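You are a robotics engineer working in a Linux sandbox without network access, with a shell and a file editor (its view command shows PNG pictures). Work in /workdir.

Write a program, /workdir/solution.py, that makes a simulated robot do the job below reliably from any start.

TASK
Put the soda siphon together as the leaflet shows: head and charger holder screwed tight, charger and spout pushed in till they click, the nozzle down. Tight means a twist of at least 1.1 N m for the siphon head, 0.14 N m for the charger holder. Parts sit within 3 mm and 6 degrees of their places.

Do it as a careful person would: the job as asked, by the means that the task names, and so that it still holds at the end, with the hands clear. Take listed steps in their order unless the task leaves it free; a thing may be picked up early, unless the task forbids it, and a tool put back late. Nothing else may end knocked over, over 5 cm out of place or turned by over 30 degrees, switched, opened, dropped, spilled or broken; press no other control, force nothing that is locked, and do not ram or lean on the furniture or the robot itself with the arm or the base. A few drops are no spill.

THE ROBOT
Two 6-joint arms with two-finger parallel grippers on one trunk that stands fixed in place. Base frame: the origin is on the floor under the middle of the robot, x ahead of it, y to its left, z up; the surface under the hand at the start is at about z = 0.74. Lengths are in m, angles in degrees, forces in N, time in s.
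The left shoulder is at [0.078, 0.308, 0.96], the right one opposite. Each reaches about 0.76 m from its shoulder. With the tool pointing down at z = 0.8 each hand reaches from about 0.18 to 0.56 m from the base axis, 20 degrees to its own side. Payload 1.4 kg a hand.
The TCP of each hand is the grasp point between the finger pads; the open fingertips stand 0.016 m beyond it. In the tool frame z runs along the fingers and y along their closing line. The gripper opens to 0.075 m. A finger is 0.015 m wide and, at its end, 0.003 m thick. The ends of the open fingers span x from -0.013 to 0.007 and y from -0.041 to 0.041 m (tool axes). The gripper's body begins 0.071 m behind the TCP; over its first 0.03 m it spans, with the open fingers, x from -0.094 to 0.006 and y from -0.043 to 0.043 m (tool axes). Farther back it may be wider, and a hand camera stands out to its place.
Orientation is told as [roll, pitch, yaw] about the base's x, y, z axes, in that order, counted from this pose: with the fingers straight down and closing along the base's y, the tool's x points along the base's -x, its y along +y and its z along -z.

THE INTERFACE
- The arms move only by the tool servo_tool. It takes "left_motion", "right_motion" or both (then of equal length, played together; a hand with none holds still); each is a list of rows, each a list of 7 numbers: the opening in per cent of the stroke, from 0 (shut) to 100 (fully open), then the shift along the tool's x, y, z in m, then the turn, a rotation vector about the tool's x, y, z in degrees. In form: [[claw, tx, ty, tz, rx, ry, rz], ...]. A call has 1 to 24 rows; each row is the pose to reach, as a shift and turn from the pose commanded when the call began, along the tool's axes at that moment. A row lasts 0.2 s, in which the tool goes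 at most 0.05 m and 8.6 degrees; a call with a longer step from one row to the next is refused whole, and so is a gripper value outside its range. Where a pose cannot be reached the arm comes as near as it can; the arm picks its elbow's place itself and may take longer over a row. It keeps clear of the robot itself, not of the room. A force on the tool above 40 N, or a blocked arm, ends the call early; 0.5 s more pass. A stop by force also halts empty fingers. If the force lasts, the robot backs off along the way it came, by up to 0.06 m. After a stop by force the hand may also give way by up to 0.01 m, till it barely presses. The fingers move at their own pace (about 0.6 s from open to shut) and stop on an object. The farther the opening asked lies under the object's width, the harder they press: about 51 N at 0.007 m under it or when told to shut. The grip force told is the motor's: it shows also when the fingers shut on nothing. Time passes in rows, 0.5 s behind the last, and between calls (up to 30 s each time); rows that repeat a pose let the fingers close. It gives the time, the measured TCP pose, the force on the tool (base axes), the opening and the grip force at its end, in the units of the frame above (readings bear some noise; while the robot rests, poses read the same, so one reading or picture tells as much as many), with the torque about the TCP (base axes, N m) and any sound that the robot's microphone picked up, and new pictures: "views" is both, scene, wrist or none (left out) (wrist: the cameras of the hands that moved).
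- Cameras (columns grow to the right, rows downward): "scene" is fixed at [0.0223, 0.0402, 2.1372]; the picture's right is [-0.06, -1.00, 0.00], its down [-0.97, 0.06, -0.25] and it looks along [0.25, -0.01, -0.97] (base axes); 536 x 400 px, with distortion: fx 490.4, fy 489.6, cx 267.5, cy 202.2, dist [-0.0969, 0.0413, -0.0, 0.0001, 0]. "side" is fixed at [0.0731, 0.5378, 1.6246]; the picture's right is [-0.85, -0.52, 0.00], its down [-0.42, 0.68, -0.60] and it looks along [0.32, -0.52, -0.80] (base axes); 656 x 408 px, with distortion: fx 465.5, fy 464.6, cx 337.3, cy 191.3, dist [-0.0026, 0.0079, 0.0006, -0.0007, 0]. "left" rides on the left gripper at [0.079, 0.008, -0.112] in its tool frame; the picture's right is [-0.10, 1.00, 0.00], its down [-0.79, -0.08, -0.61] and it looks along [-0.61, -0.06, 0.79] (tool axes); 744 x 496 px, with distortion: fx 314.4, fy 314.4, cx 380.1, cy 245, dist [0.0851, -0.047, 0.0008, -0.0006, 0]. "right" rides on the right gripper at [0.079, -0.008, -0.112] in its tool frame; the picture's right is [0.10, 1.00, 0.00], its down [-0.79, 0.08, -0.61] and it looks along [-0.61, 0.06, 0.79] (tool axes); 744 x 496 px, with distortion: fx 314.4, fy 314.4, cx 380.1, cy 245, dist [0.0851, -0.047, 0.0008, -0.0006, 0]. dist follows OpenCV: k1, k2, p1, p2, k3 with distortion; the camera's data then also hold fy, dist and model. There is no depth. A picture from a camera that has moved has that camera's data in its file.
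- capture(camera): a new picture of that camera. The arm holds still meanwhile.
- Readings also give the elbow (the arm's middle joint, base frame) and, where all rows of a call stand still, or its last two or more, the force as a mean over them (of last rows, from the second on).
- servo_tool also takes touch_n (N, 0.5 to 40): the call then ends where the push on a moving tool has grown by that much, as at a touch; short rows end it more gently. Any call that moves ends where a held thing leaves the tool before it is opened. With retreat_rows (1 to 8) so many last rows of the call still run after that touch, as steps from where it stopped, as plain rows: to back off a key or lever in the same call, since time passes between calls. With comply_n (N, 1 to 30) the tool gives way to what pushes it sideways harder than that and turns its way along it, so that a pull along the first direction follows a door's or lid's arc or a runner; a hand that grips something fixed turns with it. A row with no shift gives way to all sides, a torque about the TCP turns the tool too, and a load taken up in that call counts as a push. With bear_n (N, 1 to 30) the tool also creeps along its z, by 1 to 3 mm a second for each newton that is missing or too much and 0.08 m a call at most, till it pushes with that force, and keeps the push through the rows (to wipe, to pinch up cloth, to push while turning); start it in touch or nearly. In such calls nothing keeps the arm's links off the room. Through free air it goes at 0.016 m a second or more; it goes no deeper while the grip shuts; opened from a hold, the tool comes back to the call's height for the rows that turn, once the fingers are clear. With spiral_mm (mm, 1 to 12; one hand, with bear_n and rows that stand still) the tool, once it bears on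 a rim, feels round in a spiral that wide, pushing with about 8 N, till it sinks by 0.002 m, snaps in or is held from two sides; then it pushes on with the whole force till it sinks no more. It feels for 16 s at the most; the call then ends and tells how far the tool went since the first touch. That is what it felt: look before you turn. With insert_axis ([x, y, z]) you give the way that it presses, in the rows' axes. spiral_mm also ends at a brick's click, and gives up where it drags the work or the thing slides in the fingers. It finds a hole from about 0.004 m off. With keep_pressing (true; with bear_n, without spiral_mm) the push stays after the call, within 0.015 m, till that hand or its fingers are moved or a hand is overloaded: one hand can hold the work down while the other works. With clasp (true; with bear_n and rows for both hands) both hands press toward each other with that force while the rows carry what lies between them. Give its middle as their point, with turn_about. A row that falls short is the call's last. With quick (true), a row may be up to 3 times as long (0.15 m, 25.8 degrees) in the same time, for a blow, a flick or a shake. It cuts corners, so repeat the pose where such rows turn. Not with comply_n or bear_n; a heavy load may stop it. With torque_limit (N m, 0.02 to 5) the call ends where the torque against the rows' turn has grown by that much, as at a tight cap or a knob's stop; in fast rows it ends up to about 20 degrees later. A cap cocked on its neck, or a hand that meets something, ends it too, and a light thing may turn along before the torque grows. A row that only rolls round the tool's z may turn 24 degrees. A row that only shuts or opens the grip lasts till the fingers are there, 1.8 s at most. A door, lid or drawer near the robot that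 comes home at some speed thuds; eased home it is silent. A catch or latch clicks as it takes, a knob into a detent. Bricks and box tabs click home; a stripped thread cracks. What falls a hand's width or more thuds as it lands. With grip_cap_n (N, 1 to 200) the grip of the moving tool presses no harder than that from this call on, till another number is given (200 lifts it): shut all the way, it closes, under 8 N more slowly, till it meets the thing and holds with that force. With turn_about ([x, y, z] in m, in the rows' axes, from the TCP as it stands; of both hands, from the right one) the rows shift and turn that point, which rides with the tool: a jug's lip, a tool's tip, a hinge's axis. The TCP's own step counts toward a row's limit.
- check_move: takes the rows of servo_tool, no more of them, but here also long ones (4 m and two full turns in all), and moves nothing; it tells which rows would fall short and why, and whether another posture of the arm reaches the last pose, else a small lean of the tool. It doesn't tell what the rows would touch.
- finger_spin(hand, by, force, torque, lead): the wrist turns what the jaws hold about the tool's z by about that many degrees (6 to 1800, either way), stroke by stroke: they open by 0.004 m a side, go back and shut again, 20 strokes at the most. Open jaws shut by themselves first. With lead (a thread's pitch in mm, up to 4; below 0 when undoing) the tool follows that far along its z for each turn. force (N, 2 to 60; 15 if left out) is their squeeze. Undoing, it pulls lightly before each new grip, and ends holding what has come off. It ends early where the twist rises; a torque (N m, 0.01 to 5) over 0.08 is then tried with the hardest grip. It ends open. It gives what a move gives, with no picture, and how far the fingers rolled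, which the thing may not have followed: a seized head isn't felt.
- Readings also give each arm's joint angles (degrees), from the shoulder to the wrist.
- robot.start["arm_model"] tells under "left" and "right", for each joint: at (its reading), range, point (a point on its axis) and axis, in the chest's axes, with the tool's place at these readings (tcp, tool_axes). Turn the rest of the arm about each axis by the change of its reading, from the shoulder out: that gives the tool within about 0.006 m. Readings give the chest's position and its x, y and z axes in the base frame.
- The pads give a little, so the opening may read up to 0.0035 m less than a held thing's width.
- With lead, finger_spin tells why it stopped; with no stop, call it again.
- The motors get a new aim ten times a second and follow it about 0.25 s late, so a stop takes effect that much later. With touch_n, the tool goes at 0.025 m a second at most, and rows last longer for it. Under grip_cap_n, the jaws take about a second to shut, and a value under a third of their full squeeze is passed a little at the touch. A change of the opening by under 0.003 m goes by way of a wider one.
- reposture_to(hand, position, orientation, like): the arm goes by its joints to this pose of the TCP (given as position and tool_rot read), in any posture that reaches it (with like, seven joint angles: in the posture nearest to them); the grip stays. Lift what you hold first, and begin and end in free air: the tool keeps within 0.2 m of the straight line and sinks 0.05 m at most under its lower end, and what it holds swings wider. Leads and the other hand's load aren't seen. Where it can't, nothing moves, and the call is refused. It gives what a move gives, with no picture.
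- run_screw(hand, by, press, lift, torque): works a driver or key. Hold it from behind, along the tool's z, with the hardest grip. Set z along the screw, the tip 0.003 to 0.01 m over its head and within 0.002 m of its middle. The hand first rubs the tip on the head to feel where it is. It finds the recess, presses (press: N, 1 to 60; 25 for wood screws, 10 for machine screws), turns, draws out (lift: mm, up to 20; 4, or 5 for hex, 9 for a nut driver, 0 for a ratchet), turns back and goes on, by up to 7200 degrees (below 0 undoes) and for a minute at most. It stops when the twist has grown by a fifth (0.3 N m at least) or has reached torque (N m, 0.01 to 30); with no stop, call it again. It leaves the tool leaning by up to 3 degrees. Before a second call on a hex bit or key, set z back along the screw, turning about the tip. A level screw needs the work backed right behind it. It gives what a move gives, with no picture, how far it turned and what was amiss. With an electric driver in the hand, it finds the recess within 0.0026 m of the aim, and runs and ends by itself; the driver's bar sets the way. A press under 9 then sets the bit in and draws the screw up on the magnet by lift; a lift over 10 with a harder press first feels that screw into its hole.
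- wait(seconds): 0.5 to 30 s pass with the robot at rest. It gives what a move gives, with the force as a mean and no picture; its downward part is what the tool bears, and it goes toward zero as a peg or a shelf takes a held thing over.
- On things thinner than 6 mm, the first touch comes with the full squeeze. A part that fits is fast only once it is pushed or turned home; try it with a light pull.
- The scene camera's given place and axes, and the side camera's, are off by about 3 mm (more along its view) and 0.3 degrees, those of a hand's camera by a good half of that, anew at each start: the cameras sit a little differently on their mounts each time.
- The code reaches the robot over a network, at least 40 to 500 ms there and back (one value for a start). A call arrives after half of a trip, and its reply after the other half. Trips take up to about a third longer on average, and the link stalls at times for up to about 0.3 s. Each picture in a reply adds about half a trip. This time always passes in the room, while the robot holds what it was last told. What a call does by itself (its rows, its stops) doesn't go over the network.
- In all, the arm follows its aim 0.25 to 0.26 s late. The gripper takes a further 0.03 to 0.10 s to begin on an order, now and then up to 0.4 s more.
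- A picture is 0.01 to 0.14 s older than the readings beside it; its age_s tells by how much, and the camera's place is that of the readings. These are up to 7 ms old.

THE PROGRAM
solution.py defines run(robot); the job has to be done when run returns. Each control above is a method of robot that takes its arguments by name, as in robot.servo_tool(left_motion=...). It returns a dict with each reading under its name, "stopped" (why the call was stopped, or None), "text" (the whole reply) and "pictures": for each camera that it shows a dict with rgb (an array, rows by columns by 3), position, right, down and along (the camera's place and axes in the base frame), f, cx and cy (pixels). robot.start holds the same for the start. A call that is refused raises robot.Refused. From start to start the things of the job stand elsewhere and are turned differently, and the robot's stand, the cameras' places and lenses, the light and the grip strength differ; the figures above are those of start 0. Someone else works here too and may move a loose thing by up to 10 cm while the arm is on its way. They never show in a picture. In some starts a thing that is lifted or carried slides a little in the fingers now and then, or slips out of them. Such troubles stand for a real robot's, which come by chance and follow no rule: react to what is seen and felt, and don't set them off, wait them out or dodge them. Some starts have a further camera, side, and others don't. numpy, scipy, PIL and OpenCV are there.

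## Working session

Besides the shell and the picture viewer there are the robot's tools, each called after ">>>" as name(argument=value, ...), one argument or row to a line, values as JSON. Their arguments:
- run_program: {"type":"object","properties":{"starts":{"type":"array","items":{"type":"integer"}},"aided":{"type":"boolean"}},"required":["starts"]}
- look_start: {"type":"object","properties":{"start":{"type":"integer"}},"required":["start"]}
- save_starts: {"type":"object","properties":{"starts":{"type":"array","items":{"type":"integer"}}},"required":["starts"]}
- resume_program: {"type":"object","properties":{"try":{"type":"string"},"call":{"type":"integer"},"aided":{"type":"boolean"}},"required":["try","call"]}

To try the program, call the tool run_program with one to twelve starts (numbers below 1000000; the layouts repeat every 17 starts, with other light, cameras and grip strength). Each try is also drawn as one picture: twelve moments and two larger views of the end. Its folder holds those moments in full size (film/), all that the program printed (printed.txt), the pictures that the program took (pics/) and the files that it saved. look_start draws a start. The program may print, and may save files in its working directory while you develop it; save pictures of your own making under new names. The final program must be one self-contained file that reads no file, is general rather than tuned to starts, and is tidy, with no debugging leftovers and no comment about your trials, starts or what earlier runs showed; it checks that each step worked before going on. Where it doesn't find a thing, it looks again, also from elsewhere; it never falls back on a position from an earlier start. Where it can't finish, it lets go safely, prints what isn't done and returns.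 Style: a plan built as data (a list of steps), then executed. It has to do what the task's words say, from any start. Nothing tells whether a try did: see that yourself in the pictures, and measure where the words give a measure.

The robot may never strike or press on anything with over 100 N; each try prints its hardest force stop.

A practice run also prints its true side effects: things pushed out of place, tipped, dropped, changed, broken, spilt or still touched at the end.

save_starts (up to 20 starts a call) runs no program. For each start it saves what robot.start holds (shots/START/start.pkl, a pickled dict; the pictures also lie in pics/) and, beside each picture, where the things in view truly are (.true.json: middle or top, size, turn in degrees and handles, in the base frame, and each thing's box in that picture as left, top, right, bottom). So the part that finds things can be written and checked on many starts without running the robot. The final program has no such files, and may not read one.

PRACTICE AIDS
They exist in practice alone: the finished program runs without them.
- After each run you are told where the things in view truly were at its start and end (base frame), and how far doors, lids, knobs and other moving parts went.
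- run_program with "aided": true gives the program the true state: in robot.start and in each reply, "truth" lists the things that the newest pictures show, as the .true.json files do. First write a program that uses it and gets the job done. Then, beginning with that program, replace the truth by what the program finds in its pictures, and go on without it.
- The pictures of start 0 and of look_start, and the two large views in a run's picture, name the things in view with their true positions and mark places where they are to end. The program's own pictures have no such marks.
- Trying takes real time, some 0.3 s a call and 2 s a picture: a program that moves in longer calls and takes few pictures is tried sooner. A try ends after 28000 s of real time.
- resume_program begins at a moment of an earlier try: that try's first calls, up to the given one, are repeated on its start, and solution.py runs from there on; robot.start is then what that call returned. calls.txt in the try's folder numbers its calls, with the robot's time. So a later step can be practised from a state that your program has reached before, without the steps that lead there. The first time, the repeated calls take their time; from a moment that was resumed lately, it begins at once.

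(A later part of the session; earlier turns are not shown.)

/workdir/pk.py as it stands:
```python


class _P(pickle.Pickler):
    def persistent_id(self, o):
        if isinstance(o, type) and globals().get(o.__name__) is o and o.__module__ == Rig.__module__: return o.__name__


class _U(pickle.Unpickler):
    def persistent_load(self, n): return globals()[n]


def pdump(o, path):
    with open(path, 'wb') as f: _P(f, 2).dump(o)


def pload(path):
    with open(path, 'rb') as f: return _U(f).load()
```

```bash
cd /workdir && ls && wc -l src/*.py && cat mk.sh && cat lib.py && cat dv.py && ls runs | tail -20
```

```text
an1.py
an10.py
an11.py
an12.py
an13.py
an2.py
an20.py
an21.py
an22.py
an3.py
an4.py
an5.py
an6.py
an7.py
an8.py
an9.py
ba.py
boxfit.py
db3.pkl
db4.pkl
dev.py
dv.py
explib.py
kin.py
lib.py
main_a.py
main_b.py
mk.sh
o1.txt
pics
pk.py
poses.pkl
runs
shots
solution.py
src
start0
t1.py
t2.py
t3.py
t4.py
t5.py
t6.py
t7.py
t8.py
truth.py
v
vt.py
x1.py
  327 src/a_geom.py
   64 src/b_shapes.py
   84 src/c_arm.py
  186 src/d_belief.py
  258 src/e_vision.py
  233 src/f_find.py
  131 src/g_space.py
  187 src/h_motion.py
  198 src/i_plan.py
  178 src/j_job.py
   17 src/k_main.py
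 1863 total
#!/bin/bash
# mk.sh [resume state] [extra file]: development build
cd /workdir
{ echo 'import os; os.environ["OMP_NUM_THREADS"]="1"; os.environ["OPENBLAS_NUM_THREADS"]="1"'; cat src/[a-y]_*.py dev.py pk.py; echo "RESUME = '${1:+/workdir/runs/$1}'"; [ -n "$2" ] && cat $2; } > solution.py
python3 -c "import ast;ast.parse(open('solution.py').read())"
import os; os.environ['OMP_NUM_THREADS']='1'; os.environ['OPENBLAS_NUM_THREADS']='1'
import glob,pickle,time
for _f in sorted(glob.glob('/workdir/src/[a-y]_*.py')): exec(compile(open(_f).read(),_f,'exec'))
from dv import *
exec(open('/workdir/pk.py').read())
np.set_printoptions(precision=2,suppress=True,linewidth=200)
cv2.setNumThreads(1)
NAMES={'siphon foot':'foot','siphon bottle':'bottle','neck sleeve':'sleeve','riser tube':'tube','head gasket':'gasket','siphon head':'head','siphon spout':'spout','soda charger':'charger','charger holder':'holder','drying block':'block','leaflet':'leaflet'}
def state(d,i):
    s,_,tr,_=pload(f'/workdir/runs/{d}/state{i}.pkl'); rig=Rig.__new__(Rig); vars(rig).update(s); return rig
fmt=lambda a:' '.join('  .' if not np.isfinite(x) else f'{x:3.0f}' for x in a)
import pickle,glob,numpy as np,cv2
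def load(n):
    f=sorted(glob.glob(f'/workdir/runs/{int(n):03d}_*/log.pkl'))[0]
    return pickle.load(open(f,'rb'))
def pics(n,cams=('left','right')):
    st,log=load(n); out=[]
    for name,tag,kw,o in log:
        for c,p in o.get('pictures',{}).items():
            if c in cams: out.append((c,p,o,tag))
    return out
def sheet(ims,cols,name):
    ims=list(ims); H=max(i.shape[0] for i in ims); W=max(i.shape[1] for i in ims)
    ims=[np.pad(i,((0,H-i.shape[0]),(0,W-i.shape[1]),(0,0))) for i in ims]
    while len(ims)%cols: ims.append(np.zeros_like(ims[0]))
    cv2.imwrite(name,np.vstack([np.hstack(ims[i:i+cols]) for i in range(0,len(ims),cols)])[...,::-1])
def crop(im,cx,cy,w,h,s=2,flip=True):
    x=int(np.clip(cx-w/2,0,im.shape[1]-w)); y=int(np.clip(cy-h/2,0,im.shape[0]-h))
    c=cv2.resize(im[y:y+h,x:x+w],None,fx=s,fy=s,interpolation=cv2.INTER_CUBIC)
    return np.ascontiguousarray(c[::-1,::-1]) if flip else c
def load(n,s='*'):
    f=sorted(glob.glob(f'/workdir/runs/{int(n):03d}_start{s}/log.pkl'))[0]
    return pickle.load(open(f,'rb'))
def grid(im,x0,y0,w,h,s,step=20,gamma=0.6):
    c=cv2.resize((255*(im[y0:y0+h,x0:x0+w]/255.)**gamma).astype(np.uint8),None,fx=s,fy=s,interpolation=cv2.INTER_CUBIC)
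    for x in range((x0+step-1)//step*step,x0+w,step):
        for y in range((y0+step-1)//step*step,y0+h,step):
            cv2.circle(c,(int((x-x0+.5)*s),int((y-y0+.5)*s)),1,(255,0,0),-1)
        cv2.putText(c,str(x),(int((x-x0+.5)*s)-12,10),0,0.38,(0,0,255),1)
    for y in range((y0+step-1)//step*step,y0+h,step): cv2.putText(c,str(y),(0,int((y-y0+.5)*s)+4),0,0.38,(0,0,255),1)
    return c
def calls(d):
    f=open(f'/workdir/runs/{d}/calls.pkl','rb'); out=[]
    while True:
        try: out.append(pickle.load(f))
        except EOFError: return out
def plot(series,name,W=1400,h=150):
    ims=[]
    for title,ys in series:
        im=np.full((h,W,3),255,np.uint8); ys=np.atleast_2d(ys); lo,hi=ys.min(),ys.max(); hi=max(hi,lo+1e-9)
        f=lambda y:(h-8-(y-lo)/(hi-lo)*(h-16))
        cv2.line(im,(0,int(f(0))),(W,int(f(0))),(200,200,200))
        for y,c in zip(ys,[(255,0,0),(0,0,255),(0,150,0),(0,0,0)]):
            p=np.c_[np.linspace(5,W-5,len(y)),f(y)].astype(np.int32); cv2.polylines(im,[p],False,c)
            for u in p: cv2.circle(im,tuple(u.tolist()),1,c,-1)
        cv2.putText(im,f'{title} {lo:.2f}..{hi:.2f}',(5,12),0,0.45,(0,0,0)); im[-1]=0; ims.append(im)
    cv2.imwrite(name,np.vstack(ims)[...,::-1])
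006_start11
006_start12
006_start2
006_start3
006_start4
006_start5
006_start6
006_start7
006_start8
006_start9
007_start9
008_start9
009_start4
009_start9
010_start9
011_start9
012_start9
013_start1
013_start4
013_start9
```

```bash
cd /workdir && cat src/a_geom.py src/b_shapes.py src/c_arm.py
```

```text
import copy
import dataclasses
import functools
import itertools

import cv2
import numpy as np
from numpy.lib.stride_tricks import sliding_window_view
from scipy.sparse.csgraph import dijkstra
from scipy.spatial import ConvexHull
from scipy.spatial.transform import Rotation

MM = 0.001
X, Y, Z = np.eye(3)


# ---------------------------------------------------------------- geometry

def dot(a, b):
    return np.einsum("...i,...i", a, b)


def cross(a, b):
    return a[..., [1, 2, 0]] * b[..., [2, 0, 1]] - a[..., [2, 0, 1]] * b[..., [1, 2, 0]]


def norm(v):
    return np.sqrt(dot(v, v))


def unit(v):
    v = np.asarray(v, float)
    return v / np.maximum(norm(v), 1e-12)[..., None]


def skew(v):
    return cross(np.eye(3), np.asarray(v, float)[..., None, :])


def rot_exp(w):
    angle, K = norm(w)[..., None, None], skew(unit(w))
    return np.eye(3) + np.sin(angle) * K + (1 - np.cos(angle)) * K @ K


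def rot_log(R):
    return Rotation.from_matrix(R.reshape(-1, 3, 3)).as_rotvec().reshape(R.shape[:-1])


def turn(axis, degrees):
    return rot_exp(unit(axis) * np.radians(degrees)[..., None])


def angle_about(axis, a, b):
    """The turn about the axis that brings a toward b, in radians."""
    return np.arctan2(dot(axis, cross(a, b)), dot(a, b) - dot(a, axis) * dot(b, axis))


def degrees_between(a, b):
    return np.degrees(np.arctan2(norm(cross(a, b)), dot(a, b)))


def pose(p=(0, 0, 0), R=np.eye(3)):
    T = np.zeros(np.broadcast_shapes(np.shape(p)[:-1], np.shape(R)[:-2]) + (4, 4))
    T[..., :3, :3], T[..., :3, 3], T[..., 3, 3] = R, p, 1
    return T


def origin(T):
    return T[..., :3, 3]


def axes(T):
    return T[..., :3, :3]


def rotate(R, v):
    return (R @ np.asarray(v, float)[..., None])[..., 0]


def inverse(T):
    R = np.swapaxes(axes(T), -1, -2)
    return pose(-rotate(R, origin(T)), R)


def apply(T, points):
    """Points given in the axes of T (or of each T), in the axes that T is given in."""
    points = np.asarray(points, float)
    if points.ndim == 1:
        return rotate(axes(T), points) + origin(T)
    return points @ np.swapaxes(axes(T), -1, -2) + origin(T)[..., None, :]


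def shifted(T, by):
    return pose(origin(T) + by, axes(T))


def nudged(T, twist):
    """T shifted by twist[:3] and turned about its own origin by twist[3:]."""
    return pose(origin(T) + twist[..., :3], rot_exp(twist[..., 3:]) @ axes(T))


def twist_to(A, B):
    return np.concatenate([origin(B) - origin(A), rot_log(axes(B) @ np.swapaxes(axes(A), -1, -2))], -1)


def carry(lever):
    """Maps a twist about a point to the same twist about point + lever."""
    M = np.eye(6)
    M[:3, 3:] = -skew(lever)
    return M


def both(R):
    """Turns both halves of a twist."""
    return np.kron(np.eye(2), R)


def spread(mm, degrees):
    """The covariance of a twist with these standard deviations."""
    return np.diag(np.r_[np.broadcast_to(mm, 3) * MM, np.radians(np.broadcast_to(degrees, 3))] ** 2)


def orthonormal(R):
    u, _, vt = np.linalg.svd(R)
    return u @ vt


class Lens:
    """A pinhole camera with OpenCV's distortion."""

    def __init__(self, picture):
        self.f = np.array([picture["f"], picture.get("fy", picture["f"])], float)
        self.c = np.array([picture["cx"], picture["cy"]], float)
        self.dist = np.array(picture.get("dist", np.zeros(5)), float)
        self.size = np.array(picture["rgb"].shape[1::-1])

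    def pixels(self, points):
        """Pixels of points given in the camera's axes; far outside where they cannot show."""
        depth = points[..., 2]
        x, y = (points[..., i] / np.maximum(depth, 1e-6) for i in (0, 1))
        k1, k2, p1, p2, k3 = self.dist
        r2 = x * x + y * y
        unseen = (depth < 0.01) | (r2 > 1.9)
        r2 = np.minimum(r2, 1.9)
        gain = 1 + r2 * (k1 + r2 * (k2 + r2 * k3))
        uv = np.stack([x * gain + 2 * p1 * x * y + p2 * (r2 + 2 * x * x),
                       y * gain + 2 * p2 * x * y + p1 * (r2 + 2 * y * y)], -1) * self.f + self.c
        uv[unseen] = -1000.0
        return uv

    def rays(self, uv):
        K = np.array([[self.f[0], 0, self.c[0]], [0, self.f[1], self.c[1]], [0, 0, 1]])
        xy = cv2.undistortPoints(np.asarray(uv, float).reshape(-1, 1, 2), K, self.dist)[:, 0]
        return unit(np.c_[xy, np.ones(len(xy))])

    def inside(self, uv, margin=0):
        return np.all((uv >= margin) & (uv <= self.size - 1 - margin), axis=-1)


# ---------------------------------------------------------------- shapes

def spaced(counts):
    """Spreads so many points over each of some lines: the line and the share of the way for each point."""
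    counts = counts.astype(int)
    which = np.repeat(np.arange(len(counts)), counts)
    return which, (np.arange(len(which)) - (np.cumsum(counts) - counts)[which] + 0.5) / counts[which]


class Lathe:
    """A solid of revolution. The profile lists (radius, height, surface) in mm, from the bottom
    outwards and up; each surface is that of the face which ends at its point."""

    def __init__(self, profile, origin=(0, 0, 0), axis=Z):
        self.rz = np.array([p[:2] for p in profile], float) * MM
        self.surface = np.array([SURFACES.index(p[2]) for p in profile[1:]])
        self.origin, self.axis = np.array(origin, float) * MM, unit(axis)

    def rim_points(self, count=12):
        across = unit(cross(self.axis, X if abs(self.axis[0]) < 0.9 else Y))
        a = np.linspace(0, 2 * np.pi, count, endpoint=False)
        ring = np.outer(np.cos(a), across) + np.outer(np.sin(a), cross(self.axis, across))
        return np.vstack([self.origin + z * self.axis + r * ring for r, z in self.rz])

    def filling(self):
        """Balls along the axis, each as wide as the solid is there, and points round its widest rim."""
        low, high = self.rz[:, 1].min(), self.rz[:, 1].max()
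        heights = np.linspace(low, high, int((high - low) / 0.011) + 2)
        inner = np.minimum(heights - low, high - heights)
        outer = [self.rz[np.argmin(np.abs(self.rz[:, 1] - z) - self.rz[:, 0]), 0] for z in heights]
        balls = np.c_[self.origin + heights[:, None] * self.axis, np.minimum(inner, outer)]
        rims = self.rim_points(10).reshape(-1, 10, 3)[[1, self.rz[:, 0].argmax()]].reshape(-1, 3)
        return np.vstack([balls, np.c_[rims, np.zeros(len(rims))]])

    def distance(self, points):
        """Signed distance from the surface."""
        height = (points - self.origin) @ self.axis
        rho = norm(points - self.origin - height[:, None] * self.axis)
        starts, spans = self.rz[:-1], np.diff(self.rz, axis=0)
        offset = np.c_[rho, height][:, None] - starts
        gap = norm(offset - np.clip(dot(offset, spans) / dot(spans, spans), 0, 1)[..., None] * spans).min(1)
        share = offset[..., 1] / np.where(spans[:, 1] == 0, 1e-12, spans[:, 1])
        crossings = ((share >= 0) & (share < 1) & (share * spans[:, 0] > offset[..., 0])).sum(1)
        return np.where(crossings % 2, -gap, gap)

    def cast(self, eye, rays):
        """Distance and surface of each ray's first hit."""
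        e = eye - self.origin
        ez, dz = e @ self.axis, (rays @ self.axis)[:, None]
        r0, z0 = self.rz[:-1].T
        dr, dh = np.diff(self.rz, axis=0).T
        dh = np.where(np.abs(dh) < 2e-5, 2e-5, dh)
        slope = dr / dh
        b0, b1 = r0 + slope * (ez - z0), slope * dz
        a = 1 - dz * dz - b1 * b1
        b = (rays @ e)[:, None] - ez * dz - b0 * b1
        disc = b * b - a * (e @ e - ez * ez - b0 * b0)
        root = np.sqrt(np.maximum(disc, 0))
        best = np.full(disc.shape, np.inf)
        for sign in (-1, 1):
            t = (sign * root - b) / np.where(np.abs(a) < 1e-12, 1e-12, a)
            s = (ez + t * dz - z0) / dh
            best = np.where((disc > 0) & (t > 0) & (s >= 0) & (s <= 1), np.minimum(best, t), best)
        return best.min(1), self.surface[best.argmin(1)]

    def edges(self, eye, spacing):
        """Points on the creases and on the outline as seen from the eye, with their tangents."""
        e = eye - self.origin
        height = e @ self.axis
        out = e - height * self.axis
        rho, e1 = max(norm(out), 1e-6), unit(out)
        frame = np.array([e1, cross(self.axis, e1), self.axis])
        rings = self.rz[self.rz[:, 0] > 0]
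        which, share = spaced(np.maximum(12, 2 * np.pi * rings[:, 0] / spacing))
        (r, z), cos, sin = rings[which].T, np.cos(2 * np.pi * share), np.sin(2 * np.pi * share)
        points, tangents = [np.c_[r * cos, r * sin, z]], [np.c_[-sin, cos, 0 * z]]
        starts, spans = self.rz[:-1], np.diff(self.rz, axis=0)
        facing = (starts[:, 0] + spans[:, 0] / np.where(spans[:, 1] == 0, 1e-9, spans[:, 1]) * (height - starts[:, 1])) / rho
        which, share = spaced(np.maximum(1, norm(spans) / spacing) * (np.abs(facing) < 1))
        (r, z), (dr, dz), cos = (starts[which] + share[:, None] * spans[which]).T, spans[which].T, facing[which]
        for sin in np.sqrt(1 - cos * cos) * [[-1], [1]]:
            points.append(np.c_[r * cos, r * sin, z])
            tangents.append(unit(np.c_[dr * cos, dr * sin, dz]))
        return np.vstack(points) @ frame + self.origin, np.vstack(tangents) @ frame


class Hull:
    """The convex hull of some corners, given in mm."""

    def __init__(self, corners, surface):
        self.corners = np.array(corners, float) * MM
        hull = ConvexHull(self.corners)
        self.planes, self.surface = hull.equations, SURFACES.index(surface)
        self.lines = np.array([self.corners[np.delete(hull.simplices[i], k)]
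                               for i in range(len(hull.simplices)) for k, j in enumerate(hull.neighbors[i])
                               if j > i and self.planes[i, :3] @ self.planes[j, :3] < 0.999])
        self.planes = np.unique(self.planes.round(8), axis=0)

    def rim_points(self):
        return self.corners

    def filling(self):
        return np.c_[self.corners, np.zeros(len(self.corners))]

    def distance(self, points):
        """Signed distance from the surface; a little short of it off the edges."""
        return (points @ self.planes[:, :3].T + self.planes[:, 3]).max(1)

    def cast(self, eye, rays):
        rate = rays @ self.planes[:, :3].T
        t = -(self.planes[:, :3] @ eye + self.planes[:, 3]) / np.where(np.abs(rate) < 1e-12, 1e-12, rate)
        enter = np.where(rate < 0, t, -np.inf).max(1)
        leave = np.where(rate < 0, np.inf, t).min(1)
        return np.where((enter < leave) & (enter > 0), enter, np.inf), np.full(len(rays), self.surface)

    def edges(self, eye, spacing):
        spans = self.lines[:, 1] - self.lines[:, 0]
        which, share = spaced(np.maximum(1, norm(spans) / spacing))
        return self.lines[which, 0] + share[:, None] * spans[which], unit(spans)[which]


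def ball_around(points):
    centre = (points.min(0) + points.max(0)) / 2
    return np.r_[centre, norm(points - centre).max() * 1.05]


class Shape:
    """Some solids that move as one. The blanks hide what is behind them but give no edges."""

    def __init__(self, *solids, blanks=()):
        self.solids, self.blanks = solids, tuple(blanks)
        rims = [s.rim_points() for s in self.solids + self.blanks]
        self.balls = np.array([ball_around(points) for points in rims])
        *self.centre, self.radius = ball_around(np.vstack(rims))
        self.filling = np.vstack([s.filling() for s in self.solids + self.blanks])

    def gap(self, T, centres, radii, far):
        """How far some balls are from the shape at the pose T, up to far."""
        gap = np.full(centres.shape[:-1], far)
        radii = np.broadcast_to(radii, gap.shape)
        chosen = np.nonzero(norm(centres - apply(T, self.centre)) < self.radius + far + radii)
        if len(chosen[0]):
            points = apply(inverse(T), centres[chosen])
            gap[chosen] = np.min([s.distance(points) for s in self.solids + self.blanks], 0) - radii[chosen]
        return gap

    def cast(self, T, rays):
        """Distance and surface of the first hit of rays from the origin, with the shape at the pose T."""
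        eye, rays = origin(inverse(T)), rays @ axes(T)
        depth, surface = np.full(len(rays), np.inf), np.zeros(len(rays), int)
        towards = self.balls[:, :3] - eye
        clear = dot(towards, towards) - self.balls[:, 3] ** 2
        near = (towards @ rays.T > np.sqrt(np.abs(clear))[:, None]) | (clear < 0)[:, None]
        for i in np.flatnonzero(near.any(1)):
            chosen = np.flatnonzero(near[i])
            d, s = (self.solids + self.blanks)[i].cast(eye, rays[chosen])
            nearer = d < depth[chosen]
            depth[chosen[nearer]], surface[chosen[nearer]] = d[nearer], s[nearer]
        return depth, surface

    def edges(self, eye, spacing):
        points, tangents = zip(*(s.edges(eye, spacing) for s in self.solids))
        return np.vstack(points), np.vstack(tangents)


def box(xs, ys, zs):
    return [(x, y, z) for x in xs for y in ys for z in zs]


SURFACES = ("none", "hand", "black", "black top", "red", "chrome", "white", "white top", "blue",
            "orange", "gold", "gold top", "wood", "hole", "paper")


def rod(a, b, radius, surface):
    length = norm(np.subtract(b, a))
    return Lathe([(0, 0, ""), (radius, 0, surface), (radius, length, surface), (0, length, surface)],
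                 a, np.subtract(b, a))


SHAPES = {
    "foot": Shape(Lathe([(0, 0, ""), (44.9, 0, "black"), (44.9, 4.8, "black"), (35.5, 21.8, "black"),
                         (32.5, 21.8, "black top"), (32.5, 3, "black"), (0, 3, "black top")])),
    "bottle": Shape(Lathe([(0, 0, ""), (26.5, 0, "red"), (29.8, 4, "red"), (29.8, 117, "red"), (28.4, 121.4, "red"),
                           (17.6, 142.7, "red"), (17.6, 165, "chrome"), (14.3, 165, "red"), (14.3, 140, "chrome"),
                           (0, 140, "chrome")])),
    "sleeve": Shape(Lathe([(9.2, 0, ""), (12, 0, "white"), (13.6, 4, "white"), (13.6, 50, "white"), (17.6, 50, "white"),
                           (17.6, 56, "white"), (10.7, 56, "white top"), (9.2, 54, "white top"), (9.2, 0, "white")])),
    "tube": Shape(Lathe([(0, 0, ""), (4, 0, "blue"), (4, 138.5, "blue"), (9, 144.3, "blue"), (9, 150, "blue"),
                         (14.8, 150, "blue"), (14.8, 155, "blue"), (5.3, 155, "blue"), (5.3, 169, "blue"),
                         (4, 171, "blue"), (0, 171, "blue")])),
    "gasket": Shape(Lathe([(6.2, 0, ""), (16, 0, "orange"), (16, 6.5, "orange"), (6.2, 6.5, "orange"),
                           (6.2, 0, "orange")])),
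    "head": Shape(Lathe([(0, 0, ""), (24, 0, "chrome"), (24, 3, "chrome"), (24.8, 3, "black"), (24.8, 19.8, "black"),
                         (24, 19.8, "black"), (24.5, 22.7, "chrome"), (18, 32, "chrome"),
                         (18, 51, "chrome"), (12, 57.2, "chrome"), (0, 57.2, "chrome")]),
                  Lathe([(0, 10, ""), (9.3, 10, "chrome"), (9.3, 32.3, "chrome"), (5, 32.3, "chrome"), (5, 20, "hole"),
                         (0, 20, "hole")], (0, 0, 45), -Y),
                  Lathe([(0, 27, ""), (13.1, 27, "chrome"), (13.1, 42.2, "chrome"), (10.1, 42.2, "chrome"), (10.1, 53, "gold"),
                         (8.8, 54.4, "gold top"), (6, 54.4, "gold top"), (6, 44, "gold"), (0, 44, "gold")], (52, 0, 0)),
                  rod((0, 3, 58), (0, 23, 63.8), 4.1, "black"), rod((0, 23, 63.8), (0, 41, 49), 4.1, "black"),
                  rod((0, 40.4, 51), (0, 47, 21), 4.1, "black"),
                  blanks=[Hull(box((12, 40), (-5, 5), (31, 41)), "chrome")]),
    "spout": Shape(Lathe([(0, -28, ""), (8.1, -28, "black"), (8.1, 0, "black"), (4.6, 0, "black"), (4.6, 10.2, "black"),
                          (3.7, 12, "black"), (0, 12, "black")], axis=X),
                   Lathe([(0, -27, ""), (4.6, -27, "black"), (4.6, -5, "black"), (7.3, -5, "black"), (7.3, 5, "black"),
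                          (5.1, 7, "black"), (0, 7, "black")], (-35.7, 0, 0))),
    "charger": Shape(Lathe([(0, 0, ""), (4, 0, "gold"), (4, 8.7, "gold"), (8.9, 21, "gold"), (8.9, 57, "gold"),
                            (6.9, 62.5, "gold"), (0, 65.5, "gold")])),
    "holder": Shape(Lathe([(0, 0, ""), (14.2, 0, "black"), (14.2, 34.5, "black"), (15.1, 37, "black"),
                           (15.1, 61.5, "black"), (10.9, 72, "black"), (0, 73, "black")])),
    "block": Shape(Hull(box((-75, 75), (-35, 35), (0, 40)), "wood")),
    "leaflet": Shape(blanks=[Hull(box((0, 170), (-212, 212), (0,)) + box((165,), (-212, 212), (255,)), "paper")]),
}

FINGER = ([(5.5, 0, 16), (-6, 0, 16), (5.5, 2.3, 16), (-6, 2.3, 16), (-11, 0, 8), (5, 0, -8), (5, 8.3, -8),
           (-22, 0, -8), (-22, 4, -8)],
          [(5, 0, -8), (5, 8.3, -8), (-22, 0, -8), (-22, 4, -8), (5, 24.5, -50), (5, 3, -50), (-58, 0, -50),
           (-58, 10, -50)],
          box((5, -94), (2, 25.5), (-50, -68)))


def hand_shape(side, width):
    """The gripper in its tool frame at this opening."""
    half, flip = width / 2 / MM, 1 if side == "right" else -1
    fingers = [[Hull([(x, sign * (half + y), z) for x, y, z in corners], "hand") for corners in FINGER]
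               for sign in (-1, 1)]
    slide = Hull(box((4, -40), (-flip * (half + 25), flip * (36 - half)), (-59, -70)), "hand")
    body = Hull(box((2, -94), (-45, 43), (-69, -101)), "hand")
    wrist = Lathe([(0, -170, ""), (31, -170, "hand"), (31, -90, "hand"), (0, -90, "hand")], (-44, 0, 0))
    return Shape(*fingers[0][:2], *fingers[1][:2], blanks=(fingers[0][2], fingers[1][2], slide, body, wrist))



# ---------------------------------------------------------------- the arms' joints

SIDES = ("left", "right")
OTHER = {"left": "right", "right": "left"}
OUTWARD = {"left": 1, "right": -1}
JOINTS = [0, 1, 3, 4, 5, 6]
DOWN = np.diag([-1.0, 1.0, -1.0])
WRIST = np.array([-44, 0, -166]) * MM
HAND_WEIGHT_AT = np.array([-40, 0, -120]) * MM


def read_pose(reply, side):
    R = Rotation.from_euler("xyz", reply[side + "_tool_rot"], degrees=True).as_matrix()
    return pose(reply[side + "_position"], R @ DOWN)


class Chain:
    """An arm as its readings count it. All methods take one posture or many."""

    def __init__(self, start, side):
        model = start["arm_model"][side]
        chest = pose(start["chest position"], orthonormal(np.transpose(start["chest axes"])))
        self.side = side
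        self.zero, self.limits = np.radians(model["at"])[JOINTS], np.radians(model["range"])[JOINTS]
        self.points = apply(chest, np.array(model["point"])[JOINTS])
        self.axes = unit(np.array(model["axis"])[JOINTS]) @ axes(chest).T
        self.tool = chest @ pose(model["tcp"], orthonormal(np.transpose(model["tool_axes"])))
        self.spins = np.zeros((6, 4, 4))
        self.spins[:, :3, :3], self.spins[:, :3, 3] = skew(self.axes), cross(self.points, self.axes)

    def frames(self, q):
        """The tool's pose, and the joints' axes and points."""
        angle = (q - self.zero)[..., None, None]
        steps = np.eye(4) + np.sin(angle) * self.spins + (1 - np.cos(angle)) * (self.spins @ self.spins)
        for i in range(1, 6):
            steps[..., i, :, :] = steps[..., i - 1, :, :] @ steps[..., i, :, :]
        R = axes(steps)
        return steps[..., 5, :, :] @ self.tool, rotate(R, self.axes), rotate(R, self.points) + origin(steps)

    def jacobian(self, q):
        T, along, points = self.frames(q)
        return T, np.swapaxes(np.concatenate([cross(along, origin(T)[..., None, :] - points), along], -1), -1, -2)

    def levers(self, q):
        """The lever of the hand's weight about each joint."""
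        T, along, points = self.frames(q)
        return dot(cross(apply(T, HAND_WEIGHT_AT)[..., None, :] - points, -Z), along)

    def refine(self, q, goal, rounds=2, damping=1e-3):
        weight = np.array([1, 1, 1, 0.15, 0.15, 0.15])
        for _ in range(rounds):
            T, J = self.jacobian(q)
            Jt = np.swapaxes(J, -1, -2) * weight ** 2
            step = rotate(np.linalg.inv(Jt @ J + damping ** 2 * np.eye(6)) @ Jt, twist_to(T, goal))
            q = q + np.clip(step, -0.05, 0.05)
        return q

    def solve(self, goal):
        """The elbow-up posture for a pose of the tool, and by how many metres the arm could reach farther."""
        a, p = self.axes, self.points
        wrist0, wrist = apply(self.tool, WRIST), apply(goal, WRIST)
        swing = angle_about(a[0], wrist0 - p[0], wrist - p[0])
        back = rot_exp(-swing[..., None] * a[0])
        wrist, R = rotate(back, wrist - p[0]) + p[0], back @ axes(goal)
        pitch = angle_about(a[1], self.tool[:3, 2], R[..., 2])
        R = rot_exp(-pitch[..., None] * a[1]) @ R
        yaw = angle_about(a[4], self.tool[:3, 2], R[..., 2])
        roll = angle_about(a[5], self.tool[:3, 0], (rot_exp(-yaw[..., None] * a[4]) @ R)[..., 0])
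        span = wrist - rotate(rot_exp(pitch[..., None] * a[1]), wrist0 - p[3]) - p[1]
        upper, fore = p[2] - p[1], p[3] - p[2]
        cos = (norm(span) ** 2 - upper @ upper - fore @ fore) / (2 * norm(upper) * norm(fore))
        elbow = np.arccos(np.clip(cos, -1, 1)) - angle_about(a[1], upper, fore)
        lift = angle_about(a[1], upper + rotate(rot_exp(elbow[..., None] * a[1]), fore), span)
        q = self.zero + np.stack([swing, lift, elbow, pitch - lift - elbow, yaw, roll], -1)
        middle = self.limits.mean(1)
        q = (q - middle + np.pi) % (2 * np.pi) - np.pi + middle
        return self.refine(q, goal, 1, 0.01), norm(upper) + norm(fore) - norm(span)

    def read(self, reply):
        """The joint angles, sharpened by the finer reading of the tool's place."""
        q = np.radians(reply[self.side + "_joint angles"])[JOINTS]
        return self.refine(q, read_pose(reply, self.side), 1, 0.06)
```

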